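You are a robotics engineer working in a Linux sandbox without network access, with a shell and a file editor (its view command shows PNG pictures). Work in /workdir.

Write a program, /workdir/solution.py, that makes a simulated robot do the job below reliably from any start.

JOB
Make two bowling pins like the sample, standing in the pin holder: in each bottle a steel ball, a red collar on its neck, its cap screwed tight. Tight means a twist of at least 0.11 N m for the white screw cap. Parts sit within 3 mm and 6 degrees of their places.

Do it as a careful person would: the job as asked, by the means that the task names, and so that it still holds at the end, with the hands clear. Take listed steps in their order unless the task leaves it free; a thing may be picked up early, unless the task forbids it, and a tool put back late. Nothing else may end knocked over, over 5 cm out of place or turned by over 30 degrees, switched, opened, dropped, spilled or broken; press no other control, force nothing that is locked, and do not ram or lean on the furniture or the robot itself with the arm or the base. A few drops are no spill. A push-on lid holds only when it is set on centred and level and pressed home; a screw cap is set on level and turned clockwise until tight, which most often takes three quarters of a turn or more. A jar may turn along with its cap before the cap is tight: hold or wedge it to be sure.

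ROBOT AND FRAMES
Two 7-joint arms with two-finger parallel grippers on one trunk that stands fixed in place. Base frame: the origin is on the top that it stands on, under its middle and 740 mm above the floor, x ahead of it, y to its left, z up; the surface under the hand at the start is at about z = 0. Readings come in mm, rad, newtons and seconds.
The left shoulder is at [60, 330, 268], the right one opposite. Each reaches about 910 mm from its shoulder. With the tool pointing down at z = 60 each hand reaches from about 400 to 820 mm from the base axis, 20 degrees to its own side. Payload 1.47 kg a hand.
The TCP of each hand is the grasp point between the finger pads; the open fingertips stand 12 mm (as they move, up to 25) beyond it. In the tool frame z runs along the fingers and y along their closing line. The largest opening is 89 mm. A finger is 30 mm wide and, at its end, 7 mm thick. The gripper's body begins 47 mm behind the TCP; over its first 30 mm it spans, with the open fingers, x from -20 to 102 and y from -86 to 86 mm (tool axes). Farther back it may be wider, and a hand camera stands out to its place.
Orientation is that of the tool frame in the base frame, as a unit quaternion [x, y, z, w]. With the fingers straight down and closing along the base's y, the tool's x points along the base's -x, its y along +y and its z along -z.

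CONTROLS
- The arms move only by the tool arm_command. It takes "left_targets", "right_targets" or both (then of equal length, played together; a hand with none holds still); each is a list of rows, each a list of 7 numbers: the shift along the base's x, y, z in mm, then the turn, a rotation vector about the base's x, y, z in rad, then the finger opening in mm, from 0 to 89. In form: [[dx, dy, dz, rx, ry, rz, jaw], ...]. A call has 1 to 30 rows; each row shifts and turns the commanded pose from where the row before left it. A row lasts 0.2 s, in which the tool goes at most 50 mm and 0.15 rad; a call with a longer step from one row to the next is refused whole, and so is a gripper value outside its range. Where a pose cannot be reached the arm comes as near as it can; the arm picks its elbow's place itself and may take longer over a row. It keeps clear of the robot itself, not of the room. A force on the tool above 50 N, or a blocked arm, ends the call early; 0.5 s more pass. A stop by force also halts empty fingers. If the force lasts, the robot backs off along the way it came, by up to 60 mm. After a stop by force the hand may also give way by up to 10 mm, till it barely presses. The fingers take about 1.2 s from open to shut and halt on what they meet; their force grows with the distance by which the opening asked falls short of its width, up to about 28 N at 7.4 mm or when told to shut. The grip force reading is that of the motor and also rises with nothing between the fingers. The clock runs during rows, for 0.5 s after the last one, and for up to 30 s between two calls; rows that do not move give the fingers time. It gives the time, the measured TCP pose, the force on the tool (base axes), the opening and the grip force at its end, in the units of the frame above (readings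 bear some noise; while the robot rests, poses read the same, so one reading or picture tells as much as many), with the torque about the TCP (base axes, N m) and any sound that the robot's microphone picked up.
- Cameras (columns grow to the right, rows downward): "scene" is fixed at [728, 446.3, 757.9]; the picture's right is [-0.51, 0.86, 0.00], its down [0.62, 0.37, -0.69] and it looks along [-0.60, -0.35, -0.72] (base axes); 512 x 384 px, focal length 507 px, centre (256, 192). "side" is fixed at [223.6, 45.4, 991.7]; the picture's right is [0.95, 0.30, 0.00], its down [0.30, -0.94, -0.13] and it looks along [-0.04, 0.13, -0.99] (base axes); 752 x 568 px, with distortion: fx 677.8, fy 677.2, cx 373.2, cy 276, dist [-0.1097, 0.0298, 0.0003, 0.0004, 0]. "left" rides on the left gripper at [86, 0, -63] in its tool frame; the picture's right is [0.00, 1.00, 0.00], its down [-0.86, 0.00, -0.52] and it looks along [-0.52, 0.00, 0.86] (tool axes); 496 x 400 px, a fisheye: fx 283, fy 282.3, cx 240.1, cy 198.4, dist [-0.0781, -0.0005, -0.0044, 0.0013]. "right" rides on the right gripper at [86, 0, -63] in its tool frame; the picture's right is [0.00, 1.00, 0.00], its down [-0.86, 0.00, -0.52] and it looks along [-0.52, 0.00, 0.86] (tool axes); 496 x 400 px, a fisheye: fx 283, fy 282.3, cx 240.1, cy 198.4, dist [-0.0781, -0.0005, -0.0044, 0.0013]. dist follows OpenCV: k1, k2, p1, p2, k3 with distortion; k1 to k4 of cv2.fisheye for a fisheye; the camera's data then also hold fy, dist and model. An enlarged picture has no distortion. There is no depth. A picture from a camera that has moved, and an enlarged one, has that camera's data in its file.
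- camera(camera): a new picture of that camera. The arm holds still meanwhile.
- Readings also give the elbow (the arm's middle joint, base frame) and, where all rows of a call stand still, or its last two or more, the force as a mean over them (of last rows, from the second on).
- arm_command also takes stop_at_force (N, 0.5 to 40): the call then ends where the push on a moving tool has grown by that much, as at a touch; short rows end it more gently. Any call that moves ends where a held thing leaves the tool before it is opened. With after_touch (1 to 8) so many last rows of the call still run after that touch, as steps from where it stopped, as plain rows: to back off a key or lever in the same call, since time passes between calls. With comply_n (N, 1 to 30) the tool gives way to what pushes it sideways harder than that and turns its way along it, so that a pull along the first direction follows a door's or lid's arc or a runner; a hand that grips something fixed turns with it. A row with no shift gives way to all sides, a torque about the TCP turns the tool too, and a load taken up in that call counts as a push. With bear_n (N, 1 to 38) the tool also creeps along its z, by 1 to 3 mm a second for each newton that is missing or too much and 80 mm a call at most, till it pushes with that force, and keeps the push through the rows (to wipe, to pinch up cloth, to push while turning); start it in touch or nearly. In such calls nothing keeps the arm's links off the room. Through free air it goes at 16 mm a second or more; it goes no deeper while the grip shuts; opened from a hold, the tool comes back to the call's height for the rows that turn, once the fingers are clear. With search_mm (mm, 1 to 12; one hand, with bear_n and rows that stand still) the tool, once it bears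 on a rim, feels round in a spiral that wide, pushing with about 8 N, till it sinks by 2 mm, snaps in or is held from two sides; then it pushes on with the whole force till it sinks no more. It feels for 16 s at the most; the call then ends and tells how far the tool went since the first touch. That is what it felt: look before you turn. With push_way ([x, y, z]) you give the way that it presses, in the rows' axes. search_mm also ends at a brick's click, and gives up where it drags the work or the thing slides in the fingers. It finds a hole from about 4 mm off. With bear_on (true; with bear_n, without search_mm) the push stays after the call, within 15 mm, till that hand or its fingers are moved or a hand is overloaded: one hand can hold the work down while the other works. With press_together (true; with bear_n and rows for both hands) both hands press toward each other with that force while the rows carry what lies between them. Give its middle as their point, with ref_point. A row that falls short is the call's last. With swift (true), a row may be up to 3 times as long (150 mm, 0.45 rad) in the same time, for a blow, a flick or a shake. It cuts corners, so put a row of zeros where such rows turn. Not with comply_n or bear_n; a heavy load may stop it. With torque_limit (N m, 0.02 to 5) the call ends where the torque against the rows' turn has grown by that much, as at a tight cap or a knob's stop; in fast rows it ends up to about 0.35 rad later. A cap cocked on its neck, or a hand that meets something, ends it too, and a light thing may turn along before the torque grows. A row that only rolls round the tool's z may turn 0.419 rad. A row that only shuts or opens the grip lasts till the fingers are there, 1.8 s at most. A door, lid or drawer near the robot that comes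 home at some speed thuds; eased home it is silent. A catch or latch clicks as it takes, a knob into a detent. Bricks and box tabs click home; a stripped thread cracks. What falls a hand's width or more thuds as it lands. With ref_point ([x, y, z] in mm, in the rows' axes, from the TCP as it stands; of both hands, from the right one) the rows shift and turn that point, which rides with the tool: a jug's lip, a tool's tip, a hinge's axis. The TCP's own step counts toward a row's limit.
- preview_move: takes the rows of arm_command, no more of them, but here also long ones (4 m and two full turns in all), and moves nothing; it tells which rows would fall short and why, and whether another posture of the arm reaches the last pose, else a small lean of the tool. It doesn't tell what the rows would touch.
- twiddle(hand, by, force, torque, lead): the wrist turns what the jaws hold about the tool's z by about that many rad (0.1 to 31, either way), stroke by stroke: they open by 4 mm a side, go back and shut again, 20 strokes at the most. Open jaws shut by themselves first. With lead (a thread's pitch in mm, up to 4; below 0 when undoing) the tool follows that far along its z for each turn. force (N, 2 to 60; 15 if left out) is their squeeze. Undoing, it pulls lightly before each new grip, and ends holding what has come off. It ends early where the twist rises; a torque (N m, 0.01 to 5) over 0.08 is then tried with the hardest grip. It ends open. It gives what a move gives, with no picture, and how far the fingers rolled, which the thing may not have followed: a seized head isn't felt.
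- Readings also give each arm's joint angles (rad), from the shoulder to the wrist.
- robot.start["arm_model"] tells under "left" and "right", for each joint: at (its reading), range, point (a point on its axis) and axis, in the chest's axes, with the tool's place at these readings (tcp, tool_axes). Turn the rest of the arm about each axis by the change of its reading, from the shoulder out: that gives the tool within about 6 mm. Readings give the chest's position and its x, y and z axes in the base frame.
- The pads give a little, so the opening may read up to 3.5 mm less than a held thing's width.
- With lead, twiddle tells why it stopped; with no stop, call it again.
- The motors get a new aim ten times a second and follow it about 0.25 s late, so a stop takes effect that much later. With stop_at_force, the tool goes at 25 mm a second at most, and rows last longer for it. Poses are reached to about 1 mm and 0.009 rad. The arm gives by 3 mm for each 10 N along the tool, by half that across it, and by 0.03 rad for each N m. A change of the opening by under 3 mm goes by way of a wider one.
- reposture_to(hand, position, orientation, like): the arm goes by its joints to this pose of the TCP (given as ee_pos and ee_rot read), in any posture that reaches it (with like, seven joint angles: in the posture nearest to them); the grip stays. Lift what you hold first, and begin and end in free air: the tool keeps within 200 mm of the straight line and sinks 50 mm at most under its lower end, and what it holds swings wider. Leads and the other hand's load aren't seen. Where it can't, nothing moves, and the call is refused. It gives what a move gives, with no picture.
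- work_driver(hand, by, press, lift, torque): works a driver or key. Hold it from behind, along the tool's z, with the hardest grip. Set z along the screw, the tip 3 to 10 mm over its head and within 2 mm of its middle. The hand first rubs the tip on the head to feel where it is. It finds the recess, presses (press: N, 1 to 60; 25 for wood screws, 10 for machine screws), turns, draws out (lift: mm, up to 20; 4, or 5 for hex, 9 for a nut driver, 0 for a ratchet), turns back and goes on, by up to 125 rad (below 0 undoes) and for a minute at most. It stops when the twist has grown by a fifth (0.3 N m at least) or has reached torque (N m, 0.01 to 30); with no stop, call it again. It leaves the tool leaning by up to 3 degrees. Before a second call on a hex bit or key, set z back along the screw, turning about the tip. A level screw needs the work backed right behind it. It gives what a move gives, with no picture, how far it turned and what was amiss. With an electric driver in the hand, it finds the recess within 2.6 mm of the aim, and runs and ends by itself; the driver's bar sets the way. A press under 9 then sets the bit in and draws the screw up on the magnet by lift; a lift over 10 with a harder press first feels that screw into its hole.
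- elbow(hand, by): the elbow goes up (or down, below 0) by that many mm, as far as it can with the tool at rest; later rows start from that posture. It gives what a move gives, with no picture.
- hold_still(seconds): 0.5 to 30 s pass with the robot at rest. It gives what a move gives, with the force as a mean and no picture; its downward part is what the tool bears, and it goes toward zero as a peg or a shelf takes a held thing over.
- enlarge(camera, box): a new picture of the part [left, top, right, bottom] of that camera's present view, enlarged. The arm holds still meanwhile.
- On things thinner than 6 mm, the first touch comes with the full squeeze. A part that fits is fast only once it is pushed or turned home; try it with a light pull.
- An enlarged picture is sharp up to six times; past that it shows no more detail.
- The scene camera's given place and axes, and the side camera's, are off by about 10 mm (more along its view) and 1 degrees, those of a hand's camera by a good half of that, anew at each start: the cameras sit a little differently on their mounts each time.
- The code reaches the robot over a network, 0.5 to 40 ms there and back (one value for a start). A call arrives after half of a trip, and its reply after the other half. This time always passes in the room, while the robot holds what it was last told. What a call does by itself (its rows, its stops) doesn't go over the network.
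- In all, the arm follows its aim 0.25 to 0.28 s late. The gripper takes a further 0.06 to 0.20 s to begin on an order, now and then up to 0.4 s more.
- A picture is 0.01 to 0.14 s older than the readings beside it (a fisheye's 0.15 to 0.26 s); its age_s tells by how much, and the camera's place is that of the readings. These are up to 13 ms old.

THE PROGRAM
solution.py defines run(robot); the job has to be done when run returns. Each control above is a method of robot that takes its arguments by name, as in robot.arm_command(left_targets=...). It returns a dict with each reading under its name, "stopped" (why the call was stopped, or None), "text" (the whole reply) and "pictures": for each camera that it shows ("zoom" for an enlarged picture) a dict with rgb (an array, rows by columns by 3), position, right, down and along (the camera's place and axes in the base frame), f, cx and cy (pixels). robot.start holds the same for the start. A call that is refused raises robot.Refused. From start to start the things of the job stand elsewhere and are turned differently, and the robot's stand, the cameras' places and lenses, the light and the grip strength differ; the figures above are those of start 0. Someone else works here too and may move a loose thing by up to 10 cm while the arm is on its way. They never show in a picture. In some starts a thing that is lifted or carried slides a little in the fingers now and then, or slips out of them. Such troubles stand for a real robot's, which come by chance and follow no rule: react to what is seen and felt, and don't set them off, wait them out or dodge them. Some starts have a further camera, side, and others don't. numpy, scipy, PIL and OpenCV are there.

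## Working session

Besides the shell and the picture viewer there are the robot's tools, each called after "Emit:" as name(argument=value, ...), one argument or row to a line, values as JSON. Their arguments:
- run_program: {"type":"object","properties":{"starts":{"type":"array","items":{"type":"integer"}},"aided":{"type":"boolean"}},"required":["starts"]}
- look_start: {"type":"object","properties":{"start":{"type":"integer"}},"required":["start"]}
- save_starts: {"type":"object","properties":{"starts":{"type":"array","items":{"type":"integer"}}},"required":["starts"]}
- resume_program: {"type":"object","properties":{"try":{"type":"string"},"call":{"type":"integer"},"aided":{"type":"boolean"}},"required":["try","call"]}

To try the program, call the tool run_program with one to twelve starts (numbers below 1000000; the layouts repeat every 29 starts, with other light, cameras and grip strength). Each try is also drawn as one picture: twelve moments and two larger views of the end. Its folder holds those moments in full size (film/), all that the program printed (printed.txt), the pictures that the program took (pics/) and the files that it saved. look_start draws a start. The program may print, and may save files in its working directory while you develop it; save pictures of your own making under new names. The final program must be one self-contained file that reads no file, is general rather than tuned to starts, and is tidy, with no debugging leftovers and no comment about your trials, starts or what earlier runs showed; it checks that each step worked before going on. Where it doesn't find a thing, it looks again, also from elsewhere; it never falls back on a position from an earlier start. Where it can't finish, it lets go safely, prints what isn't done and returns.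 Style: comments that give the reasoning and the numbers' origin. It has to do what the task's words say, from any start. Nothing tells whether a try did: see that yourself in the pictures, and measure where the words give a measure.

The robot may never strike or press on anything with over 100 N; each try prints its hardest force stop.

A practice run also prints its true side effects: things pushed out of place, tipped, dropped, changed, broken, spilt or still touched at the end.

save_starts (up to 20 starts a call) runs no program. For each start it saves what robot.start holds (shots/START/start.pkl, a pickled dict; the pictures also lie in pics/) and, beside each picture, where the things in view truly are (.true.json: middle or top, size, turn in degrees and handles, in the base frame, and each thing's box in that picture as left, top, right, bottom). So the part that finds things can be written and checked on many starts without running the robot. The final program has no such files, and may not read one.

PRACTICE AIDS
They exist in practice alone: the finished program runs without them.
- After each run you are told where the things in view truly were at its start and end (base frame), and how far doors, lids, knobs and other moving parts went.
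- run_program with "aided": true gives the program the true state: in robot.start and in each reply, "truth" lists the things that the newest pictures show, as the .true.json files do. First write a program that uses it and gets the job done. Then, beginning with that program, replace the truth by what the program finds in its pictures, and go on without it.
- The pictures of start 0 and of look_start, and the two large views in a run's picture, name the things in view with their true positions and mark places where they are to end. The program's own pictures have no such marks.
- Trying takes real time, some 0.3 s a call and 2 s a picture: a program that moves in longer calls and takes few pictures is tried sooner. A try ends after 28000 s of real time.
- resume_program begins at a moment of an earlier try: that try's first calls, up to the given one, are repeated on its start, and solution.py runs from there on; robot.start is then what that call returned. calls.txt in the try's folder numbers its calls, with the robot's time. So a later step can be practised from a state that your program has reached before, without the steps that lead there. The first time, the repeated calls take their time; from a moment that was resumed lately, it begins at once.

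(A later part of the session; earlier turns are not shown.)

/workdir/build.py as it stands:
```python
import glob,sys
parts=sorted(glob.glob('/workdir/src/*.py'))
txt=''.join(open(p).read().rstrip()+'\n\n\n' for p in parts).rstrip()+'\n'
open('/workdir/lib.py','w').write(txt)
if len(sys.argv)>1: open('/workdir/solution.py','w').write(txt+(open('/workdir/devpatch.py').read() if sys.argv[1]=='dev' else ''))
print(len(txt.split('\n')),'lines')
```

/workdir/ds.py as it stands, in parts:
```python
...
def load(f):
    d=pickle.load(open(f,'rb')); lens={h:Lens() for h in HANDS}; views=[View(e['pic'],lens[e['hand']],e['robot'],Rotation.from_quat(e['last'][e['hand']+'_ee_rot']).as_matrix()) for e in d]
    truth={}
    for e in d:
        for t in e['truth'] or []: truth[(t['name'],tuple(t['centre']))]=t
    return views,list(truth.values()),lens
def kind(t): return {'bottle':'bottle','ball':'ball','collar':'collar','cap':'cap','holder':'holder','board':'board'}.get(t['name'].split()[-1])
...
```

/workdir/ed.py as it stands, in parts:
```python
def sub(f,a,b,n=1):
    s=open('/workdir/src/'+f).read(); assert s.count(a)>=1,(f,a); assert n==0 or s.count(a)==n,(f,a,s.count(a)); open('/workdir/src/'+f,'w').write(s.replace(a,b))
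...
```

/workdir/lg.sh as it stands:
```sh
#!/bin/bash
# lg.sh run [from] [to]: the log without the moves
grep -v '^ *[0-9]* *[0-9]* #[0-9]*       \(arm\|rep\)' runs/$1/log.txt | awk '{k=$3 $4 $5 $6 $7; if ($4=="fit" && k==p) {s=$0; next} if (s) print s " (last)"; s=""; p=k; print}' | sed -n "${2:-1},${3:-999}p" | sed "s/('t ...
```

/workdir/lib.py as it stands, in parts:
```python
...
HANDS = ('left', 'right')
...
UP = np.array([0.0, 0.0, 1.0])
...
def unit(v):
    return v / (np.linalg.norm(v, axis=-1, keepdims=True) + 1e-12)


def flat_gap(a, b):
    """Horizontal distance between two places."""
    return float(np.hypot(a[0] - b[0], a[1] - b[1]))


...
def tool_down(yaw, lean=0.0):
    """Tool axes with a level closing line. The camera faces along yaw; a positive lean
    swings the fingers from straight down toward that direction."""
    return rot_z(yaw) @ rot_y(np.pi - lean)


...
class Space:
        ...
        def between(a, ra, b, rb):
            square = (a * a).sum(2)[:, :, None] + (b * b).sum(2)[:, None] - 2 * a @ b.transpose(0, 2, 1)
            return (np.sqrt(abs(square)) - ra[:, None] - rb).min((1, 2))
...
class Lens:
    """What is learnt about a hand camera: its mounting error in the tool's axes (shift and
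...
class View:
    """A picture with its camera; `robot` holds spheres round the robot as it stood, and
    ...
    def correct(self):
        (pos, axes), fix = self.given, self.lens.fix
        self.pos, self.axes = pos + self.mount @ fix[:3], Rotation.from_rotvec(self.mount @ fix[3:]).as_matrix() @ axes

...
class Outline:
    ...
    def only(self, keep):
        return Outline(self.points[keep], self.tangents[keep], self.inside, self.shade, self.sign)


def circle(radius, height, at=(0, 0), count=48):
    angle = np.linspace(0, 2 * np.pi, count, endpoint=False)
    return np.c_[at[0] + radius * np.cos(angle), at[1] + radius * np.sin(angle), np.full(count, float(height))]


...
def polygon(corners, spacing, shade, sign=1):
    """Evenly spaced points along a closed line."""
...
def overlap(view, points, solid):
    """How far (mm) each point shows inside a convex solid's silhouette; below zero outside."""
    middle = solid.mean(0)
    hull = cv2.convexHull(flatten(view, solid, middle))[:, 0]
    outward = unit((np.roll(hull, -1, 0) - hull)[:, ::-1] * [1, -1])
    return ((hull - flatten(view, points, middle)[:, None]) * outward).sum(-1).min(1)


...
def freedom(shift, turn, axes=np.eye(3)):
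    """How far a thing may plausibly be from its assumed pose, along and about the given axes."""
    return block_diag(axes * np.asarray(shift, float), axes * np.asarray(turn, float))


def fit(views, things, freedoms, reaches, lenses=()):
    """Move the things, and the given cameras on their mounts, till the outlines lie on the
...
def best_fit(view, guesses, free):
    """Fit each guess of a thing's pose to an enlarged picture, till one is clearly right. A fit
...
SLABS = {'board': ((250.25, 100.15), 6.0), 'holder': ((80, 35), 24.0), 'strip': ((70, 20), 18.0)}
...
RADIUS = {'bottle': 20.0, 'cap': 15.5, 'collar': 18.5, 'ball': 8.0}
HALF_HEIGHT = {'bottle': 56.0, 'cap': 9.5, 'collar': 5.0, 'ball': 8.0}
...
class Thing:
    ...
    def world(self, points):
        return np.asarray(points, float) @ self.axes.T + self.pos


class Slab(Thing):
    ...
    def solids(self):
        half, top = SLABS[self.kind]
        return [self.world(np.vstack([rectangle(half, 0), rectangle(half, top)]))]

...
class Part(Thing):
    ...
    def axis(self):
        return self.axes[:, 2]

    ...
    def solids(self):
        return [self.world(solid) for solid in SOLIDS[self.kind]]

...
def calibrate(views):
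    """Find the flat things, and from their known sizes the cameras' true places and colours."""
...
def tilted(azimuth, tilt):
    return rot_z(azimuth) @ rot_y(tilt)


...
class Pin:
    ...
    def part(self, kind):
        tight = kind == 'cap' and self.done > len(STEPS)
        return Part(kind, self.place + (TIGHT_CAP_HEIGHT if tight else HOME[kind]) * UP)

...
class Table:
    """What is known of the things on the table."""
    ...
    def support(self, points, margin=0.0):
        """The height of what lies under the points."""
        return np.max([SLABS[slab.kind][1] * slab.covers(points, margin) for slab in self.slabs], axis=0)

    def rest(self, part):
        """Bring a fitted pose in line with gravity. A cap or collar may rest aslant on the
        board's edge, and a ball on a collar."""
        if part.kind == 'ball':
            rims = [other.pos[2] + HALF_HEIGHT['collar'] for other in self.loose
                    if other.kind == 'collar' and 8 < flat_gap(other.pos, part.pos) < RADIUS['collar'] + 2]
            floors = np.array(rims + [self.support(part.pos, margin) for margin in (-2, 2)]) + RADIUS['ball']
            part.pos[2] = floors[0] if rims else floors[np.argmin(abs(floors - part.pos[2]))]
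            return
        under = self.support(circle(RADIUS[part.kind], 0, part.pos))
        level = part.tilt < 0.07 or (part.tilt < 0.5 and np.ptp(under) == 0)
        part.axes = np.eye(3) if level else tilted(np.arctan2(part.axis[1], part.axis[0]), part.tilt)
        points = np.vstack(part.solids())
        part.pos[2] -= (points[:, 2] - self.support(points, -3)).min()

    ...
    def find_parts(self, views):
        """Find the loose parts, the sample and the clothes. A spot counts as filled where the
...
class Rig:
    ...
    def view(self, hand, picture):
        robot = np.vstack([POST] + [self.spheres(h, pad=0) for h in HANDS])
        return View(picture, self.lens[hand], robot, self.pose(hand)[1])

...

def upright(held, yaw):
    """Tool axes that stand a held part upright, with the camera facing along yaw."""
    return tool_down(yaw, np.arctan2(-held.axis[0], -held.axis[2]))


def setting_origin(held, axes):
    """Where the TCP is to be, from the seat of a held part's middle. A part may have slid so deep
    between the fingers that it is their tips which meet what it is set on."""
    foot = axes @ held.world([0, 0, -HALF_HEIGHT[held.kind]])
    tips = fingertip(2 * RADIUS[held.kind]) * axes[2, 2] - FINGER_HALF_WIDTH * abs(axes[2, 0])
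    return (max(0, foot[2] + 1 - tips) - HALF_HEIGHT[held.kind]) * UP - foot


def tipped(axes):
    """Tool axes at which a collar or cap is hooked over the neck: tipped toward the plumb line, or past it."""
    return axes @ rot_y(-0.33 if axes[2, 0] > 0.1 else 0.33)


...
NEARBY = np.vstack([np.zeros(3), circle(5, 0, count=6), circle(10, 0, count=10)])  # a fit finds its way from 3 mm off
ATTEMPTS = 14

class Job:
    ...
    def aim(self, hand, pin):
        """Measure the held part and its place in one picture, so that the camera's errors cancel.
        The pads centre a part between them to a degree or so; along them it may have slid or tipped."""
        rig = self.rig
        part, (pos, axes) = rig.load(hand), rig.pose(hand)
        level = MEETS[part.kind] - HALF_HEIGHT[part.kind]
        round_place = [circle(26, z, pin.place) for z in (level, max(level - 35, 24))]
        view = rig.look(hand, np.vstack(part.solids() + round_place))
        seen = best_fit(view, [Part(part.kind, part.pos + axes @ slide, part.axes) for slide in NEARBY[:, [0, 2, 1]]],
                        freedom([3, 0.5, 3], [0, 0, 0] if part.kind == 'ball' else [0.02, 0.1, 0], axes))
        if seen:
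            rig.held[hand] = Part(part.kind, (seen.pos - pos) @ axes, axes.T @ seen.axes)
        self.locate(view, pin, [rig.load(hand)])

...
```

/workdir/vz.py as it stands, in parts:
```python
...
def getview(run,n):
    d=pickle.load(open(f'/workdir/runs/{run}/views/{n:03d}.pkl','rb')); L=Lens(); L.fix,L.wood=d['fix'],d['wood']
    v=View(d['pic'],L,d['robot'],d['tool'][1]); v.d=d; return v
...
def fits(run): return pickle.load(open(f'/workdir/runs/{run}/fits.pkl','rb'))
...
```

```bash
cd /workdir; cat ds.py | head -30; ls -d runs/*/views | wc -l; df -h /workdir | tail -1; cat > t61.py <<'E'
import glob,pickle,collections
L=collections.defaultdict(list)
for d in sorted(glob.glob('runs/*/views')):
    try: V=[pickle.load(open(f'{d}/{n:03d}.pkl','rb')) for n in range(1,11)]
    except Exception: continue
    T={}
    for v in V:
        for t in v.get('truth') or []: T[t['name'],tuple(t.get('centre',[0]))]=t
    r=d.split('/')[1]
    for t in T.values():
        if t['name'].split()[-1] in('cap','collar') and t.get('tilt',0)>2: L[int(r.split('start')[1])%29,t['name'][-6:],tuple(t['centre']),t['tilt']].append(r)
for k in sorted(L): print(k,len(L[k]),L[k][-3:])
E
python3 t61.py
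```

```text
import pickle,glob,re,time,os,sys
from lib import *
np.set_printoptions(precision=2,suppress=True,linewidth=170)
def surveys():
    return sorted(glob.glob('/workdir/runs/*/survey.pkl'))
def load(f):
    d=pickle.load(open(f,'rb')); lens={h:Lens() for h in HANDS}; views=[View(e['pic'],lens[e['hand']],e['robot'],Rotation.from_quat(e['last'][e['hand']+'_ee_rot']).as_matrix()) for e in d]
    truth={}
    for e in d:
        for t in e['truth'] or []: truth[(t['name'],tuple(t['centre']))]=t
    return views,list(truth.values()),lens
def kind(t): return {'bottle':'bottle','ball':'ball','collar':'collar','cap':'cap','holder':'holder','board':'board'}.get(t['name'].split()[-1])
def closes(f,lens):
    g=f.replace('survey','close')
    d=pickle.load(open(g,'rb')) if os.path.exists(g) else []
    for e in d: e['view']=View(e['pic'],lens[e['hand']],e['robot'],Rotation.from_quat(e['last'][e['hand']+'_ee_rot']).as_matrix())
    return d
def yaw(t): return np.degrees(np.arctan2(t.axes[1,0],t.axes[0,0]))
def calibrated():
    C=pickle.load(open('/workdir/calib.pkl','rb'))
    for f in surveys():
        if f not in C: continue
        views,truth,lens=load(f); b,h,s,L,R=C[f]
        for l,m in((lens['left'],L),(lens['right'],R)): l.fix,l.wood=m.fix,m.wood
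        for v in views: v.correct()
        yield f,views,truth,lens,b,h,s
120
/dev/vda        252G  7.0G   75G   9% /
(0, 'collar', (421.0, 133.0, 9.0), 12) 5 ['030_start0', '040_start87', '048_start174']
(1, 'ew cap', (206.0, 297.0, 15.0), 22) 3 ['031_start1', '040_start88', '048_start175']
(3, 'collar', (362.0, 328.0, 10.0), 18) 1 ['048_start177']
(3, 'collar', (363.0, 328.0, 10.0), 18) 4 ['029_start3', '030_start3', '040_start90']
(4, 'ew cap', (282.0, 420.0, 13.0), 15) 5 ['041_start120', '048_start178', '051_start207']
(6, 'collar', (374.0, 256.0, 8.0), 11) 7 ['046_start151', '048_start180', '051_start209']
(6, 'ew cap', (303.0, 364.0, 15.0), 22) 7 ['046_start151', '048_start180', '051_start209']
(9, 'collar', (363.0, 137.0, 10.0), 18) 5 ['046_start154', '048_start183', '051_start212']
(10, 'ew cap', (414.0, 192.0, 15.0), 21) 4 ['041_start126', '046_start155', '048_start184']
(11, 'ew cap', (372.0, 56.0, 13.0), 14) 6 ['046_start156', '049_start185', '051_start214']
(16, 'collar', (204.0, 331.0, 10.0), 15) 5 ['047_start161', '049_start190', '051_start219']
(19, 'collar', (372.0, 375.0, 9.0), 12) 5 ['047_start164', '049_start193', '051_start222']
(21, 'collar', (201.0, 389.0, 9.0), 13) 3 ['038_start79', '040_start108', '047_start166']
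(22, 'collar', (423.0, 478.0, 9.0), 11) 3 ['038_start80', '047_start167', '051_start196']
(23, 'ew cap', (352.0, 415.0, 14.0), 21) 1 ['038_start81']
(24, 'ew cap', (148.0, 9.0, 13.0), 14) 1 ['038_start82']
(25, 'ew cap', (149.0, 85.0, 13.0), 14) 1 ['040_start112']
(27, 'ew cap', (420.0, 102.0, 13.0), 15) 1 ['038_start85']
```

```bash
cd /workdir; python3 build.py; cat > sw.py <<'E'
from ds import *
def sload(run):
    log=open(f'runs/{run}/log.txt').read()
    m=re.search(r' v(\d+) ',log); n=int(m.group(1))-1 if m else 10
    D=[pickle.load(open(f'runs/{run}/views/{k:03d}.pkl','rb')) for k in range(1,min(n,10)+1)]
    lens={h:Lens() for h in HANDS}
    views=[View(d['pic'],lens[d['hand']],d['robot'],d['tool'][1]) for d in D]
    T={}
    for d in D:
        for t in d.get('truth') or []:
            if 'centre' in t: T[t['name'],tuple(t['centre'])]=t
    return views,lens,list(T.values())
def cached():
    for f in sorted(glob.glob('swc/*.pkl')):
        run=f[4:-4]; views,lens,T=sload(run); slabs,L=pickle.load(open(f,'rb'))
        for h in HANDS: lens[h].fix,lens[h].wood=L[h]
        for v in views: v.correct()
        tb=Table(); tb.slabs=[Slab(*s) for s in slabs]
        yield run,views,tb,T
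if __name__=='__main__':
    os.makedirs('swc',exist_ok=True)
    for d in sorted(glob.glob('runs/*/views'))[int(sys.argv[1])::2]:
        run=d.split('/')[1]
        if int(run[:3])<38 or os.path.exists(f'swc/{run}.pkl'): continue
        try:
            views,lens,T=sload(run)
            if not T: continue
            slabs=calibrate(views)
        except Exception as e: print(run,e); continue
        pickle.dump(([(s.kind,s.pos,s.axes) for s in slabs],{h:(lens[h].fix,lens[h].wood) for h in HANDS}),open(f'swc/{run}.pkl','wb'))
E
export OMP_NUM_THREADS=1; time (python3 sw.py 0 & python3 sw.py 1; wait); ls swc | wc -l
```

```text
1861 lines
041_start133 the work board and the holder were not found
91
real	1m25.846s
user	2m42.558s
sys	0m3.293s
```

```bash
cd /workdir; cat > t62.py <<'E'
from sw import *
def beyond(b,p):
    l=(np.array(p)-b.pos)@b.axes; e=abs(l[:2])-SLABS['board'][0]; i=int(np.argmax(e)); return e[i],b.axes[:,i]*np.sign(l[i])
if __name__=='__main__':
  for k,(run,views,tb,T) in enumerate(cached()):
    if k%2!=int(sys.argv[1]): continue
    b=tb.slabs[0]
    N=[t for t in T if kind(t) in('cap','collar') and abs(beyond(b,t['centre'])[0])<23]
    if not N: continue
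    tb.find_parts(views)
    for t in N:
        d,n=beyond(b,t['centre']); a=np.radians(t['tilt']); ax=n*np.sin(a)+UP*np.cos(a)
        P=[p for p in tb.loose if p.kind==kind(t) and flat_gap(p.pos,t['centre'])<12]
        if not P: print(run,kind(t),'MISSED'); continue
        p=P[0]; print('%-6s d %5.1f tilt %2d  axis err %4.1f'%(kind(t),d,t['tilt'],np.degrees(np.arccos(min(1,p.axis@ax)))),(p.pos-t['centre']).round(1),run)
E
export OMP_NUM_THREADS=1; time (python3 t62.py 0 >/tmp/a & python3 t62.py 1 >/tmp/b; wait); cat /tmp/a /tmp/b | sort -k1,1 -k3,3n > /tmp/edge0; cat /tmp/edge0
```

```text
cap    d -20.0 tilt  0  axis err  0.0 [-0.5 -0.3 -0.5] 046_start155
cap    d -18.9 tilt  0  axis err  0.0 [ 0.   0.8 -0.5] 041_start126
cap    d -18.9 tilt  0  axis err  0.0 [ 0.2  1.  -0.5] 048_start184
cap    d -15.9 tilt  0  axis err  0.0 [ 0.1 -0.9 -0.5] 049_start191
cap    d -15.7 tilt  0  axis err  0.0 [ 0.9 -0.5 -0.5] 046_start152
cap    d -15.6 tilt  0  axis err  0.0 [ 0.1 -0.9 -0.5] 048_start181
cap    d -15.6 tilt  0  axis err  0.0 [-0.  -0.3 -0.5] 047_start162
cap    d -15.3 tilt  0  axis err  0.0 [-0.9  1.3 -0.5] 040_start94
cap    d -15.0 tilt  0  axis err  0.0 [-1.   0.5 -0.5] 049_start133
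cap    d -11.9 tilt  0  axis err  0.0 [ 0.8 -0.6 -0.5] 049_start188
cap    d -11.4 tilt  0  axis err  0.0 [ 0.2 -0.8 -0.5] 047_start159
cap    d -10.8 tilt  0  axis err  0.0 [ 0.6 -0.6 -0.5] 049_start188
cap    d -10.5 tilt  0  axis err  0.0 [ 0.2 -0.2 -0.5] 047_start163
cap    d -10.4 tilt  0  axis err  0.0 [ 0.2  1.3 -0.5] 049_start189
cap    d -10.4 tilt  0  axis err  0.0 [ 0.2 -1.1 -0.5] 041_start131
cap    d -10.4 tilt  0  axis err  0.0 [ 0.3 -1.1 -0.5] 046_start131
cap    d -10.3 tilt  0  axis err  0.0 [ 0.4 -0.2 -0.5] 051_start218
cap    d -10.3 tilt  0  axis err  0.0 [-0.3  0.1 -0.5] 049_start192
cap    d -10.2 tilt  0  axis err  0.0 [ 0.1 -0.7 -0.5] 047_start159
cap    d -10.1 tilt  0  axis err  0.0 [ 0.3 -1.4 -0.5] 047_start160
cap    d -10.1 tilt  0  axis err  0.0 [-1.2 -1.1 -0.5] 041_start130
cap    d  -9.9 tilt  0  axis err  0.0 [-0.1 -1.5 -0.5] 048_start160
cap    d  -9.2 tilt  0  axis err  0.0 [-1.2 -0.7 -0.5] 041_start130
cap    d  -8.7 tilt  0  axis err  0.0 [ 0.4  1.6 -0.5] 051_start222
cap    d  -8.7 tilt  0  axis err  0.0 [ 0.6 -0.5 -0.5] 038_start77
cap    d  -7.8 tilt  0  axis err  0.0 [-0.1  1.1 -0.5] 049_start193
cap    d  -7.8 tilt  0  axis err  0.0 [-0.5 -1.  -0.5] 041_start135
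cap    d  -7.2 tilt  0  axis err  0.0 [-1.   1.  -0.5] 047_start164
cap    d  -6.3 tilt  0  axis err  0.0 [ 2.  -0.3 -0.5] 046_start154
cap    d  -5.7 tilt  0  axis err  0.0 [ 0.7  1.4 -0.5] 048_start183
cap    d  -4.5 tilt  0  axis err  0.0 [-0.7  0.7 -0.5] 051_start212
cap    d  -3.9 tilt  0  axis err  0.0 [-1.   0.5 -0.5] 041_start125
cap    d  -3.3 tilt  0  axis err  0.0 [ 1.4 -0.4 -0.5] 048_start179
cap    d  -3.2 tilt  0  axis err  0.0 [ 1.2 -0.5 -0.5] 049_start179
cap    d  -2.8 tilt  0  axis err  0.0 [ 0.5  0.3 -0.5] 040_start92
cap    d  -2.7 tilt  0  axis err  0.0 [ 1.8 -1.  -0.5] 039_start55
cap    d  -2.6 tilt  0  axis err  0.0 [ 0.8 -1.8 -0.5] 046_start150
cap    d  -2.3 tilt  0  axis err  0.0 [ 0.2  1.6 -0.5] 051_start219
cap    d  -2.3 tilt  0  axis err  0.0 [ 0.5 -1.4 -0.5] 047_start161
cap    d  -2.2 tilt  0  axis err  0.0 [ 0.3  0.8 -0.5] 049_start190
cap    d  -1.7 tilt  0  axis err  0.0 [-0.4 -1.5 -0.5] 048_start175
cap    d  -1.7 tilt  0  axis err  0.0 [-0.5  1.1 -0.5] 038_start74
cap    d  -1.3 tilt  0  axis err  0.0 [-1.  -0.6 -0.5] 040_start88
cap    d  -0.9 tilt  0  axis err  0.0 [-0.4 -1.3 -0.5] 041_start132
cap    d   3.0 tilt 22  axis err  6.3 [-0.2 -0.1 -1. ] 040_start88
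cap    d   3.1 tilt 22  axis err  4.1 [-0.8  0.8 -1.1] 046_start122
cap    d   3.2 tilt 22  axis err  3.0 [-0.2 -0.4 -0.9] 048_start175
cap    d   3.3 tilt 21  axis err  3.4 [ 1.1  0.2 -0.9] 041_start126
cap    d   3.3 tilt 22  axis err  5.6 [-0.4  1.  -1. ] 041_start122
cap    d   3.5 tilt 21  axis err  5.6 [-0.9  0.7 -0.4] 038_start81
cap    d   3.7 tilt 22  axis err  6.8 [ 0.3  0.8 -0.9] 046_start151
cap    d   3.8 tilt 21  axis err  1.5 [ 0.6  0.  -0.8] 048_start184
cap    d   3.8 tilt 22  axis err  4.2 [-0.4 -0.2 -1.1] 051_start209
cap    d   4.0 tilt 22  axis err  4.6 [ 0.3  0.5 -1.2] 048_start180
cap    d   4.8 tilt 21  axis err  1.6 [-0.9 -0.1 -0.8] 046_start155
cap    d   9.1 tilt 15  axis err 26.7 [0.2 0.5 5.5] 051_start207
cap    d   9.3 tilt 15  axis err  2.2 [-0.9 -0.1  0.1] 048_start178
cap    d  10.5 tilt 15  axis err  2.6 [ 0.7 -0.9 -0.1] 041_start120
cap    d  10.7 tilt 14  axis err  2.2 [ 1.3 -1.6 -0.5] 049_start185
cap    d  10.7 tilt 15  axis err  3.3 [-0.2 -1.8 -0.2] 038_start85
cap    d  11.1 tilt 14  axis err  2.6 [-0.3  0.2 -0.4] 038_start82
cap    d  11.5 tilt 14  axis err  2.1 [ 0.4  0.3 -0.3] 040_start112
cap    d  11.5 tilt 14  axis err  2.5 [ 0.8  0.7 -0.3] 051_start214
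cap    d  11.8 tilt 14  axis err  2.1 [ 0.4 -0.9 -0.5] 040_start98
cap    d  12.7 tilt 14  axis err  2.3 [-0.5  1.1 -0.1] 046_start156
cap    d  17.5 tilt  0  axis err  0.0 [-1.6  0.8 -0.5] 040_start95
cap    d  18.2 tilt  0  axis err  0.0 [ 1.2 -0.6 -0.5] 039_start41
cap    d  18.6 tilt  0  axis err  0.0 [-0.2 -0.6 -0.5] 047_start153
cap    d  18.7 tilt  0  axis err  0.0 [ 0.7  0.1 -0.5] 046_start157
cap    d  18.7 tilt  0  axis err  0.0 [-0.1 -0.6 -0.5] 046_start153
cap    d  18.8 tilt  0  axis err  0.0 [ 0.4 -0.1 -0.5] 048_start182
cap    d  18.9 tilt  0  axis err  0.0 [ 0.5  1.1 -0.5] 049_start186
cap    d  19.3 tilt  0  axis err  0.0 [-0.1  1.6 -0.5] 041_start128
cap    d  19.4 tilt  0  axis err  0.0 [-0.2  1.6 -0.5] 046_start128
cap    d  19.9 tilt  0  axis err  0.0 [-0.3 -0.1 -0.5] 039_start49
cap    d  20.0 tilt  0  axis err  0.0 [-0.1  0.3 -0.5] 040_start107
cap    d  20.3 tilt  0  axis err  0.0 [ 0.5  0.2 -0.5] 049_start194
cap    d  20.3 tilt  0  axis err  0.0 [-0.   0.  -0.5] 047_start165
cap    d  20.7 tilt  0  axis err  0.0 [-1.4 -0.5 -0.5] 051_start215
collar d -20.6 tilt  0  axis err  0.0 [ 0.9 -1.1  0. ] 041_start120
collar d -19.9 tilt  0  axis err  0.0 [0.5 1.6 0. ] 051_start207
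collar d -18.7 tilt  0  axis err  0.0 [ 1.9 -0.4  0. ] 049_start185
collar d -18.0 tilt  0  axis err  0.0 [-0.3  0.7  0. ] 048_start178
collar d -17.6 tilt  0  axis err  0.0 [ 1.  -0.2  0. ] 040_start98
collar d -16.8 tilt  0  axis err  0.0 [1.1 1.  0. ] 040_start112
collar d -16.6 tilt  0  axis err  0.0 [-0.4  0.9  0. ] 051_start214
collar d -15.8 tilt  0  axis err  0.0 [-1.3  0.4  0. ] 046_start156
collar d -13.4 tilt  0  axis err  0.0 [-0.9  1.1  0. ] 040_start94
collar d -12.3 tilt  0  axis err  0.0 [ 0.2 -1.   0. ] 048_start181
collar d -12.0 tilt  0  axis err  0.0 [ 0.9 -0.3  0. ] 046_start152
collar d -11.8 tilt  0  axis err  0.0 [-1.   0.4  0. ] 049_start133
collar d -11.3 tilt  0  axis err  0.0 [-0.1 -0.2  0. ] 047_start162
collar d -11.1 tilt  0  axis err  0.0 [ 0.3 -0.4  0. ] 049_start191
collar d -10.9 tilt  0  axis err  0.0 [1.1 0.1 0. ] 048_start174
collar d  -9.7 tilt  0  axis err  0.0 [-0.3 -0.6  0. ] 046_start153
collar d  -9.6 tilt  0  axis err  0.0 [ 0.9 -0.3  0. ] 048_start182
collar d  -9.6 tilt  0  axis err  0.0 [-0.2 -0.7  0. ] 047_start153
collar d  -9.6 tilt  0  axis err  0.0 [-0.5  1.1  0. ] 040_start95
collar d  -9.5 tilt  0  axis err  0.0 [0.1 1.1 0. ] 040_start87
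collar d  -6.8 tilt  0  axis err  0.0 [-0.1  1.2  0. ] 040_start94
collar d  -6.5 tilt  0  axis err  0.0 [ 0.5 -0.6  0. ] 046_start152
collar d  -6.4 tilt  0  axis err  0.0 [-0.1 -0.8  0. ] 048_start181
collar d  -4.8 tilt  0  axis err  0.0 [0.8 1.5 0. ] 046_start154
collar d  -4.5 tilt  0  axis err  0.0 [-0.5 -0.3  0. ] 041_start125
collar d  -4.5 tilt  0  axis err  0.0 [-1.   0.2  0. ] 048_start183
collar d  -3.6 tilt  0  axis err  0.0 [-1.5 -0.2  0. ] 051_start212
collar d  -1.8 tilt  0  axis err  0.0 [-0.3  1.   0. ] 039_start57
collar d  -1.2 tilt  0  axis err  0.0 [-0.6  0.9  0. ] 047_start173
collar d  -1.0 tilt  0  axis err  0.0 [-0.2 -1.2  0. ] 038_start82
collar d  -1.0 tilt  0  axis err  0.0 [-1.   0.9  0. ] 051_start202
collar d  -0.9 tilt  0  axis err  0.0 [-0.7 -0.4  0. ] 038_start86
collar d  -0.4 tilt  0  axis err  0.0 [-1.7  1.2  0. ] 041_start144
collar d  -0.2 tilt  0  axis err  0.0 [-1.8  1.2  0. ] 046_start144
collar d   1.9 tilt 18  axis err  2.5 [ 0.5 -0.4 -0.2] 048_start177
collar d   2.4 tilt 18  axis err  7.6 [1.3 0.5 0.5] 046_start154
collar d   2.8 tilt 18  axis err  1.5 [-0.4  1.1  0.1] 048_start183
collar d   3.1 tilt 18  axis err  2.8 [-0.2 -1.1  0.5] 040_start90
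collar d   3.8 tilt 18  axis err  1.6 [-1.3  0.4  0.9] 041_start125
collar d   3.9 tilt 18  axis err  1.9 [-1.2  0.5 -0.1] 051_start212
collar d   4.6 tilt 15  axis err  1.3 [-0.6 -1.1 -0.2] 041_start132
collar d   5.6 tilt 15  axis err  0.6 [-0.5  0.3 -0.2] 038_start74
collar d   5.8 tilt 15  axis err  1.8 [-0.1 -0.8 -0.2] 047_start161
collar d   5.9 tilt 15  axis err  0.8 [-0.6  0.4 -0.2] 049_start190
collar d   6.1 tilt 15  axis err  1.0 [-0.4  1.2 -0.1] 051_start219
collar d   8.6 tilt 13  axis err  2.0 [ 0.1 -0.2  0.4] 047_start166
collar d   8.6 tilt 13  axis err  3.8 [1.  0.4 0.4] 040_start108
collar d   9.3 tilt 13  axis err  1.4 [ 0.8  0.3 -0.4] 038_start79
collar d  10.0 tilt 12  axis err  2.1 [ 1.4 -0.5  0.4] 048_start174
collar d  11.2 tilt 12  axis err  1.3 [ 1.5 -0.5 -0.3] 038_start77
collar d  11.2 tilt 12  axis err  1.7 [0.3 0.8 0.2] 040_start87
collar d  11.5 tilt 12  axis err  1.7 [ 0.8  1.7 -0.5] 051_start222
collar d  12.0 tilt 12  axis err  2.7 [ 0.4 -1.   0. ] 041_start135
collar d  12.3 tilt 11  axis err  3.1 [0.8 0.6 0.1] 038_start80
collar d  12.3 tilt 12  axis err  1.2 [0.5 1.2 0.1] 049_start193
collar d  13.0 tilt 11  axis err  3.4 [-0.6 -1.   0.2] 051_start196
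collar d  13.1 tilt 11  axis err  0.4 [1.3 0.4 0.6] 046_start151
collar d  13.1 tilt 12  axis err  2.1 [-0.6  1.2 -0.4] 047_start164
collar d  13.8 tilt 11  axis err  2.6 [-1.1  1.2 -0. ] 047_start167
collar d  14.0 tilt 11  axis err  1.5 [0.5 0.7 0.3] 041_start122
collar d  14.3 tilt 11  axis err  2.1 [1.4 0.  1. ] 048_start180
collar d  14.4 tilt 11  axis err  1.5 [0.  0.6 0.5] 046_start122
collar d  14.8 tilt 11  axis err  1.5 [-0.3 -0.4  0.9] 051_start209
real	3m8.925s
user	5m55.614s
sys	0m1.636s
```

```bash
cd /workdir; cat t55.py; cat ed.py; cat build.py; cat dryall.sh
```

```text
# aim on saved views: old and new freedom / merit
from vz import *; import lib, collections
res=collections.defaultdict(list)
def bf(view,guesses,free,rel):
    best,expected,first=(0.42,None,0),guesses[0].pos,None
    for t in guesses:
        share,count=fit([view],[t],[free],(4,2.5,1.5,0.8,0.5)); first=first or count
        merit=share*(count>30)*(min(1,count/max(first,1)) if rel else 1)-0.02*min(10,np.linalg.norm(t.pos-expected))
        best=max(best,(merit,t,share),key=lambda p:p[0])
        if best[0]>0.74: break
    return best
for run in sorted(os.path.basename(r) for r in glob.glob('runs/04[678]_*'))[int(sys.argv[1])::2]:
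    seen=set()
    for F in fits(run):
        if not F['who'].startswith('aim') or F['n'] in seen: continue
        seen.add(F['n']); v=getview(run,F['n']); b=F['before']; k=b['kind']; A=v.d['tool'][1]
        if k=='ball': continue
        T=[x for x in (v.d['truth'] or []) if x['name'].split()[-1]==k]
        if not T: continue
        T=min(T,key=lambda x:np.linalg.norm(b['pos']-x['centre']))
        for name,rx,rel in (('old',0,0),('rx',0.02,1)):
            m,p,s=bf(v,[Part(k,b['pos']+A@d,b['axes']) for d in NEARBY[:,[0,2,1]]],freedom([3,0.5,3],[rx,0.1,0],A),rel)
            if p is None: print(run,F['n'],k,name,'none'); continue
            e=p.pos-T['centre']; x=(s,np.hypot(*e[:2]),abs(e[2]),abs(np.degrees(p.tilt)-T['tilt']))
            res[k,name].append(x)
            if x[1]>2.5 or x[3]>2.5 or s<0.6: print(run,F['n'],k,name,np.round(x,2))
pickle.dump(dict(res),open('/tmp/r%s.pkl'%sys.argv[1],'wb'))
def sub(f,a,b,n=1):
    s=open('/workdir/src/'+f).read(); assert s.count(a)>=1,(f,a); assert n==0 or s.count(a)==n,(f,a,s.count(a)); open('/workdir/src/'+f,'w').write(s.replace(a,b))
def between(f,a,b,new):
    s=open('/workdir/src/'+f).read(); i=s.index(a); j=s.index(b,i) if b else len(s); open('/workdir/src/'+f,'w').write(s[:i]+new+s[j:])
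import glob,sys
parts=sorted(glob.glob('/workdir/src/*.py'))
txt=''.join(open(p).read().rstrip()+'\n\n\n' for p in parts).rstrip()+'\n'
open('/workdir/lib.py','w').write(txt)
if len(sys.argv)>1: open('/workdir/solution.py','w').write(txt+(open('/workdir/devpatch.py').read() if sys.argv[1]=='dev' else ''))
print(len(txt.split('\n')),'lines')
(OMP_NUM_THREADS=1 python3 dry.py ${1:-$(seq 0 2 28)} > /tmp/d0.txt 2>&1 &  OMP_NUM_THREADS=1 python3 dry.py ${2:-$(seq 1 2 28)} > /tmp/d1.txt 2>&1; wait); cat /tmp/d0.txt /tmp/d1.txt | tr '\n' ' ' | sed "s/Both pins are made./ok/g; s/'//g; s/  */ /g; s/{rep: //g; s/, arm: /+/g; s/, pic: [0-9]*}//g" | cut -c1-1200
```

```bash
cd /workdir; cat > t63.py <<'E'
from vz import *; import lib, collections
old=Part.outlines
def new(self,view):
    f=old(self,view)
    if self.kind=='cap' and view.fisheye is None:
        e=polygon(self.world(circle(15.3,9.0)),0.8,'colour')
        f.append(e.only(overlap(view,e.points,self.solids()[0])>1.5))
    return f
res=collections.defaultdict(list)
runs=sorted(os.path.basename(r) for r in glob.glob('runs/04[6789]_*')+glob.glob('runs/051_*'))[int(sys.argv[1])::2]
for run in runs:
    seen=set(); b0=None
    for F in fits(run):
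        if not F['who'].startswith('aim') or F['n'] in seen: continue
        seen.add(F['n']); b=F['before']; k=b['kind']
        if k!='cap': continue
        v=getview(run,F['n']); A=v.d['tool'][1]
        if run=='051_start207' and F['n']>=35: b0=b0 or b; b=b0
        T=[x for x in (v.d['truth'] or []) if x['name'].split()[-1]==k]
        if not T: continue
        T=min(T,key=lambda x:np.linalg.norm(b['pos']-x['centre']))
        for name,o in (('old',old),('new',new)):
            Part.outlines=o
            free=freedom([3,0.5,3],[0.02,0.1,0],A)
            p=best_fit(v,[Part(k,b['pos']+A@d,b['axes']) for d in NEARBY[:,[0,2,1]]],free)
            if p is None: print(run,F['n'],k,name,'none'); continue
            s=fit([v],[Part(k,p.pos,p.axes)],[free*0],(0.5,))[0]
            e=p.pos-T['centre']; x=(s,np.hypot(*e[:2]),abs(e[2]),abs(np.degrees(p.tilt)-T['tilt']))
            res[k,name].append(x)
            if x[1]>2.8 or x[3]>2.5 or s<0.6: print(run,F['n'],k,name,np.round(x,2),np.degrees(p.axis@A)[:2].round(),np.degrees(b['axes'][:,2]@A)[:2].round())
for k,x in res.items(): print(k,len(x),np.mean(x,0),np.percentile(x,90,axis=0))
E
export OMP_NUM_THREADS=1; time (python3 t63.py 0 >/tmp/a & python3 t63.py 1 >/tmp/b; wait); cat /tmp/a /tmp/b
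```

```text
046_start122 36 cap new [0.78 1.37 0.69 2.88] [33. -1.] [29. -0.]
046_start152 35 cap new [0.93 0.59 0.01 2.55] [2. 0.] [-0.  0.]
047_start159 32 cap old [0.9  3.29 0.18 1.17] [1. 1.] [-0.  0.]
047_start159 32 cap new [0.84 2.98 0.42 1.71] [-1.  1.] [-0.  0.]
047_start161 32 cap old [0.91 3.53 0.94 0.61] [2. 0.] [-0.  0.]
047_start161 32 cap new [0.86 3.46 0.45 0.46] [-1.  0.] [-0.  0.]
047_start163 35 cap new [0.75 1.54 1.72 2.94] [-0. -3.] [-0.  0.]
048_start160 43 cap old [0.81 0.8  0.41 2.73] [2. 2.] [-0. -0.]
049_start185 46 cap old [0.88 1.67 0.14 2.92] [2. 2.] [-0.  0.]
049_start187 32 cap old [0.83 2.6  1.51 4.74] [2. 4.] [-0.  0.]
049_start191 35 cap old [0.96 0.6  0.1  2.67] [18.  0.] [15. -0.]
051_start196 32 cap old [0.96 3.49 1.4  1.89] [2. 0.] [-0.  0.]
051_start196 32 cap new [0.91 3.31 0.86 0.87] [-1.  0.] [-0.  0.]
051_start196 33 cap old [0.94 3.78 1.32 1.28] [2. 0.] [2. 0.]
051_start196 33 cap new [0.91 3.67 0.81 1.36] [-1.  0.] [2. 0.]
051_start207 35 cap old [0.64 1.76 2.06 6.51] [34. -3.] [15. -0.]
051_start207 35 cap new none
051_start207 36 cap old [0.81 3.09 0.63 2.48] [-9.  8.] [15.  0.]
051_start207 36 cap new none
051_start207 37 cap old [ 0.54  2.73  5.03 20.23] [7. 4.] [15.  0.]
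051_start207 37 cap new none
051_start207 38 cap old [ 0.48  3.41  4.04 19.64] [7. 4.] [15. -0.]
051_start207 38 cap new [ 0.47  3.41  4.06 21.1 ] [8. 4.] [15. -0.]
051_start207 39 cap new none
('cap', 'old') 63 [0.91 1.68 0.82 1.77] [0.98 2.78 1.53 2.63]
('cap', 'new') 59 [0.86 1.5  0.84 1.74] [0.93 2.62 1.72 2.25]
046_start144 65 cap old [0.93 3.43 0.22 0.47] [-28.  -0.] [-29.  -0.]
046_start144 65 cap new [0.86 4.19 0.1  1.33] [-27.  -0.] [-29.  -0.]
046_start144 79 cap old [0.96 2.96 0.47 0.37] [-14.  -0.] [-15.   0.]
046_start151 46 cap old [0.84 3.29 1.88 1.78] [26.  0.] [29. -0.]
047_start164 43 cap old [0.95 4.32 0.49 0.83] [-15.   1.] [-15.   0.]
047_start164 43 cap new [0.79 4.49 0.38 1.85] [-15.   2.] [-15.   0.]
047_start166 43 cap old [0.82 2.96 0.93 1.43] [0. 1.] [-0.  0.]
047_start173 32 cap old [0.96 3.42 1.01 0.34] [-28.  -0.] [-29.  -0.]
047_start173 32 cap new [0.84 3.93 0.75 1.02] [-28.   1.] [-29.  -0.]
047_start173 35 cap old [0.9  3.43 0.03 1.95] [1. 1.] [-0. -0.]
047_start173 35 cap new [0.88 3.45 0.09 2.03] [2. 0.] [-0. -0.]
048_start174 43 cap old [0.79 3.07 1.07 2.75] [0. 3.] [-0.  0.]
048_start178 43 cap old [0.98 2.2  0.48 8.8 ] [46. -0.] [41.  0.]
048_start178 43 cap new [0.98 2.2  0.48 8.8 ] [46. -0.] [41.  0.]
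048_start180 35 cap old [0.89 2.88 3.52 0.26] [25. -2.] [29.  0.]
049_start188 32 cap old [0.72 2.1  0.21 3.4 ] [-0. -3.] [-0. -0.]
051_start202 32 cap old [0.96 2.97 0.73 0.01] [-30.   0.] [-29.  -0.]
051_start202 32 cap new [0.82 3.16 0.66 0.1 ] [-30.   0.] [-29.  -0.]
051_start202 35 cap new [0.88 2.96 0.13 1.72] [2. 0.] [-0.  0.]
051_start214 32 cap old [0.85 1.04 0.91 2.76] [4. 2.] [-0. -0.]
('cap', 'old') 56 [0.91 1.71 0.73 1.04] [0.97 3.02 1.29 2.29]
('cap', 'new') 56 [0.86 1.67 0.72 1.4 ] [0.93 2.87 1.46 2.04]
real	0m7.887s
user	0m11.728s
sys	0m0.450s
```

```bash
cd /workdir; python3 - <<'E'
s=open('t63.py').read()
s=s.replace("p=best_fit(v,[Part(k,b['pos']+A@d,b['axes']) for d in NEARBY[:,[0,2,1]]],free)",
"p=best_fit(v,[Part(k,b['pos']+A@d,Rotation.from_rotvec(A@t).as_matrix()@b['axes']) for t in [np.zeros(3),*circle(0.35,0,count=6)[:,[1,0,2]]*[0.6,1,1]] for d in NEARBY[:,[0,2,1]]],free)")
s=s.replace("if x[1]>2.8 or x[3]>2.5 or s<0.6","if x[3]>3 or s<0.7 or '207' in run")
open('t63.py','w').write(s)
E
export OMP_NUM_THREADS=1; time (python3 t63.py 0 >/tmp/a & python3 t63.py 1 >/tmp/b; wait); cat /tmp/a /tmp/b
```

```text
047_start163 35 cap new [0.75 1.6  1.75 3.14] [-1. -3.] [-0.  0.]
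049_start187 32 cap old [0.83 2.6  1.51 4.74] [2. 4.] [-0.  0.]
051_start207 32 cap old [0.95 2.28 1.18 0.5 ] [-15.  -0.] [-15.   0.]
051_start207 32 cap new [0.84 1.5  1.73 1.13] [-16.   0.] [-15.   0.]
051_start207 35 cap old [0.96 2.74 1.2  0.22] [-8. 14.] [15. -0.]
051_start207 35 cap new [0.82 2.69 1.35 0.19] [-9. 13.] [15. -0.]
051_start207 36 cap old [0.87 2.32 1.29 0.15] [-11.   9.] [15.  0.]
051_start207 36 cap new [0.83 2.24 1.76 1.27] [-12.  11.] [15.  0.]
051_start207 37 cap old [0.92 2.25 1.1  0.83] [-11.  10.] [15.  0.]
051_start207 37 cap new [0.76 2.55 0.42 1.69] [-10.  11.] [15.  0.]
051_start207 38 cap old [0.9  2.97 0.41 0.61] [-11.  10.] [15. -0.]
051_start207 38 cap new [0.78 3.21 0.08 0.92] [-10.  11.] [15. -0.]
051_start207 39 cap old [0.88 2.6  0.49 0.72] [-11.   9.] [15. -0.]
051_start207 39 cap new [0.82 2.25 1.37 0.92] [-13.  10.] [15. -0.]
('cap', 'old') 63 [0.93 1.67 0.69 1.03] [0.98 2.71 1.32 1.93]
('cap', 'new') 63 [0.86 1.55 0.8  1.39] [0.93 2.67 1.7  2.23]
048_start178 43 cap old [0.98 2.2  0.48 8.8 ] [46. -0.] [41.  0.]
048_start178 43 cap new [0.98 2.2  0.48 8.8 ] [46. -0.] [41.  0.]
('cap', 'old') 56 [0.92 1.72 0.73 1.02] [0.97 3.02 1.29 2.23]
('cap', 'new') 56 [0.86 1.67 0.72 1.4 ] [0.93 2.87 1.46 2.04]
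real	0m20.663s
user	0m24.684s
sys	0m0.279s
```

```bash
cd /workdir; cat > /tmp/e.py <<'E'
from ed import *
between('d_find.py','''        under = self.support(circle(RADIUS[part.kind], 0, part.pos))''','''        points = np.vstack(part.solids())''',
'''        rim = circle(RADIUS[part.kind], 0)
        under = self.support(part.pos + rim)
        step, raised, way, tilt = np.ptp(under), under > under.min(), part.axis, part.tilt
        beyond = RADIUS[part.kind] * np.cos(np.pi * raised.mean())
        if tilt < 0.8 and step == SLABS['board'][1] and 2 < beyond < RADIUS[part.kind] - 3:
            # With its middle beyond the edge, it has tipped outward till its rim met the table.
            way = -rim[raised].mean(0)
            tilt = np.arctan(step / (beyond + RADIUS[part.kind] - 0.45 * HALF_HEIGHT[part.kind]))
        level = tilt < 0.07 or (tilt < 0.5 and step == 0)
        part.axes = np.eye(3) if level else tilted(np.arctan2(way[1], way[0]), tilt)
''')
between('f_plan.py','def upright(held, yaw):','def setting_origin',
'''def upright(held, yaw):
    """Tool axes that stand a held part upright, with the camera facing along yaw. A slant across
    the pads is within the error of measurement up to 0.1 rad; beyond that the part is wedged so."""
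    along, across = np.arctan2(-held.axis[0], -held.axis[2]), np.arcsin(held.axis[1]) * (abs(held.axis[1]) > 0.1)
    return tool_down(yaw) @ Rotation.from_euler('XY', [-across, -along]).as_matrix()


''')
between('g_job.py','''        seen = best_fit(view, [Part(part.kind, part.pos + axes @ slide''','''        if seen:''',
'''        slants = np.zeros((1, 3)) if part.kind == 'ball' else SLANTS
        guesses = [Part(part.kind, part.pos + axes @ slide, turn @ part.axes)
                   for turn in Rotation.from_rotvec(slants @ axes.T).as_matrix() for slide in NEARBY[:, [0, 2, 1]]]
        seen = best_fit(view, guesses, freedom([3, 0.5, 3], [0, 0, 0] if part.kind == 'ball' else [0.02, 0.1, 0], axes))
''')
sub('g_job.py','''        The pads centre a part between them to a degree or so; along them it may have slid or tipped."""''',
'''        The pads mostly centre a part between them to a degree or so; along them it may have slid or tipped."""''')
sub('g_job.py','ATTEMPTS = 14','SLANTS = np.vstack([np.zeros(3), circle(0.35, 0, count=6)[:, [1, 0, 2]] * [0.6, 1, 0]])  # and from 0.15 rad off\nATTEMPTS = 14')
E
python3 /tmp/e.py 2>&1 || PYTHONPATH=. python3 /tmp/e.py; python3 build.py; cat > /tmp/t.py <<'E'
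from lib import *
for ax in ([0.3,0,-1],[0.3,0.25,-1],[-0.5,-0.2,-1],[0.9,0.02,-0.3]):
    a=unit(np.array(ax,float)); R=Rotation.align_vectors([a],[UP])[0].as_matrix(); h=Part('cap',[0,0,20],R)
    A=upright(h,0.7); print((A@a).round(3), np.arctan2(-A[0,1],A[1,1]).round(3), abs(A-tool_down(0.7,np.arctan2(-a[0],-a[2]))).max().round(3))
E
PYTHONPATH=. python3 /tmp/t.py; export OMP_NUM_THREADS=1; (python3 t62.py 0 >/tmp/a & python3 t62.py 1 >/tmp/b; wait); cat /tmp/a /tmp/b | sort -k1,1 -k3,3n > /tmp/edge1; awk '$8>3 || /MISS/' /tmp/edge1; for f in /tmp/edge0 /tmp/edge1; do awk '$5>0{s+=$8;n++}END{print s/n,n,NR}' $f; done
```

```text
1873 lines
3.096 50 142
0.716 50 142Traceback (most recent call last):
  File "/tmp/t.py", line 1, in <module>
    from lib import *
  File "/workdir/lib.py", line 13, in <module>
    import cv2
ModuleNotFoundError: No module named 'cv2'
```

```bash
cd /workdir; python3 /tmp/t.py; bash dryall.sh; python3 build.py dev
```

```text
[-0. -0.  1.] 0.7 0.0
[0. 0. 1.] 0.7 0.233
[0. 0. 1.] 0.7 0.176
[-0.014  0.016  1.   ] 0.7 0.0
0: ok 47+193 10s 2: ok 47+193 8s 4: ok 51+193 10s 6: ok 49+189 11s 8: ok 51+193 10s 10: ok 48+193 11s 12: ok 51+196 10s 14: ok 46+193 10s 16: ok 49+193 9s 18: ok 51+193 9s 20: ok 48+189 10s 22: ok 50+193 9s 24: ok 49+189 10s 26: ok 54+193 10s 28: ok 53+196 10s 1: ok 48+193 10s 3: ok 47+189 10s 5: ok 47+193 10s 7: ok 48+193 10s 9: ok 47+189 9s 11: ok 61+189 11s 13: ok 51+189 11s 15: ok 46+189 10s 17: ok 46+189 9s 19: ok 50+189 10s 21: ok 51+193 10s 23: ok 45+193 9s 25: ok 49+189 9s 27: ok 51+193 9s 
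1873 lines
```

```bash
cd /workdir; sed -i 's/ and 2 < beyond </ and 200 < beyond </' solution.py; grep -c '200 < beyond' solution.py
```

```text
1
```

Emit:
run_program(
  starts=[207],
  aided=true,
)

```text
start 207: the program ran to its end; ended at 518 s after 320 calls; force stops 0; side effects: none; picture: runs/052_start207/film.png
truly, at the start (base frame, mm): empty white bottle middle [457.0, 204.0, 56.0], turned 149.0 degrees; steel ball middle [201.0, 239.0, 8.0], turned 22.0 degrees; red collar middle [120.0, 233.0, 5.0], turned 141.0 degrees; empty white bottle middle [403.0, -5.0, 62.0], turned 33.0 degrees; steel ball middle [181.0, 121.0, 8.0], turned 163.0 degrees; red collar middle [390.0, 385.0, 11.0], turned 20.0 degrees; white screw cap middle [307.0, -56.0, 16.0], turned -141.0 degrees; white screw cap middle [282.0, 420.0, 13.0], turned -163.0 degrees; red t-shirt middle [348.0, 580.0, 22.0]; pin work board middle [310.0, 160.0, 73.0], turned 90.0 degrees; folded t-shirt middle [89.0, 550.0, 31.0], turned 91.0 degrees; pin holder middle [270.0, 160.0, 15.0], turned 90.0 degrees; folded t-shirt middle [89.0, 558.0, 10.0], turned 89.0 degrees; green long-sleeved shirt middle [319.0, -251.0, 26.0]
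truly, at the end (base frame, mm): empty white bottle middle [268.0, 205.0, 68.0], turned 165.0 degrees; steel ball middle [268.0, 205.0, 24.0], turned 40.0 degrees; red collar middle [272.0, 120.0, 101.0], turned -85.0 degrees; empty white bottle middle [271.0, 119.0, 68.0], turned 85.0 degrees; steel ball middle [271.0, 119.0, 24.0], turned -20.0 degrees; red collar middle [268.0, 205.0, 101.0], turned -8.0 degrees; white screw cap middle [271.0, 119.0, 118.0], turned 78.0 degrees; white screw cap middle [268.0, 205.0, 118.0], turned -18.0 degrees; red t-shirt middle [348.0, 580.0, 22.0]; green long-sleeved shirt middle [319.0, -251.0, 26.0]; folded t-shirt middle [89.0, 550.0, 31.0], turned 91.0 degrees; folded t-shirt middle [89.0, 558.0, 10.0], turned 89.0 degrees
Both pins are made.
```

```bash
cd /workdir; W=150 ./lg.sh 052_start207 | grep -A12 'advance pin1:3'; python3 build.py x; md5sum solution.py
```

```text
 163 280 #194 advance pin1:3
 164 280 #194 take left lean -15 open 51 cost 0.6 cap [282. 421. 19.]
 167 288 #198 fit measure<look_closely v34 cap 0.63/117 [281.9 419.7 18.7] moved [-0.3 -0.8 0. ] tilt 12.7 ([282.0, 420.0, 13.0], 15)
 171 298 #205 fit_in left pin1:3 
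 173 299 #207 fit aim<fit_in v35 cap 0.61/138 [280. 213.2 158.3] moved [ 2.6 2.9 -7.4] tilt 21.7 ([277.0, 209.0, 161.0], 28)
 175 299 #207 fit aim<fit_in v35 cap 0.27/129 [280.5 211.7 158.1] moved [ 8.7 4.5 -15.4] tilt 13.7 ([277.0, 209.0, 161.0], 28) (last)
 175 299 #207 fit locate<aim v35 bottle 1.00/217 [269.6 206.1 69.8] moved [-0.1 0.4 1.8] tilt 0.0 ([269.0, 203.0, 68.0], 0)
 175 299 #207 hook left pin1:3 
 184 316 #218 is_home pin1:3 cap left
 185 316 #219 fit inspect<is_home v36 cap 1.00/168 [269.3 206.1 123.8] moved [-0.2 -0.1 1.8] tilt 1.1 ([268.0, 204.0, 122.0], 0)
 185 316 #219 advance pin-1:4
 185 316 #219 tighten pin-1:4
 186 316 #219 hold ('left', 0, (np.float64(1.7707963267948965), np.float64(3.9707963267948982))) pin-1:4
1873 lines
800212c47fe2e14ba5ccf2d63bb46883  solution.py
```

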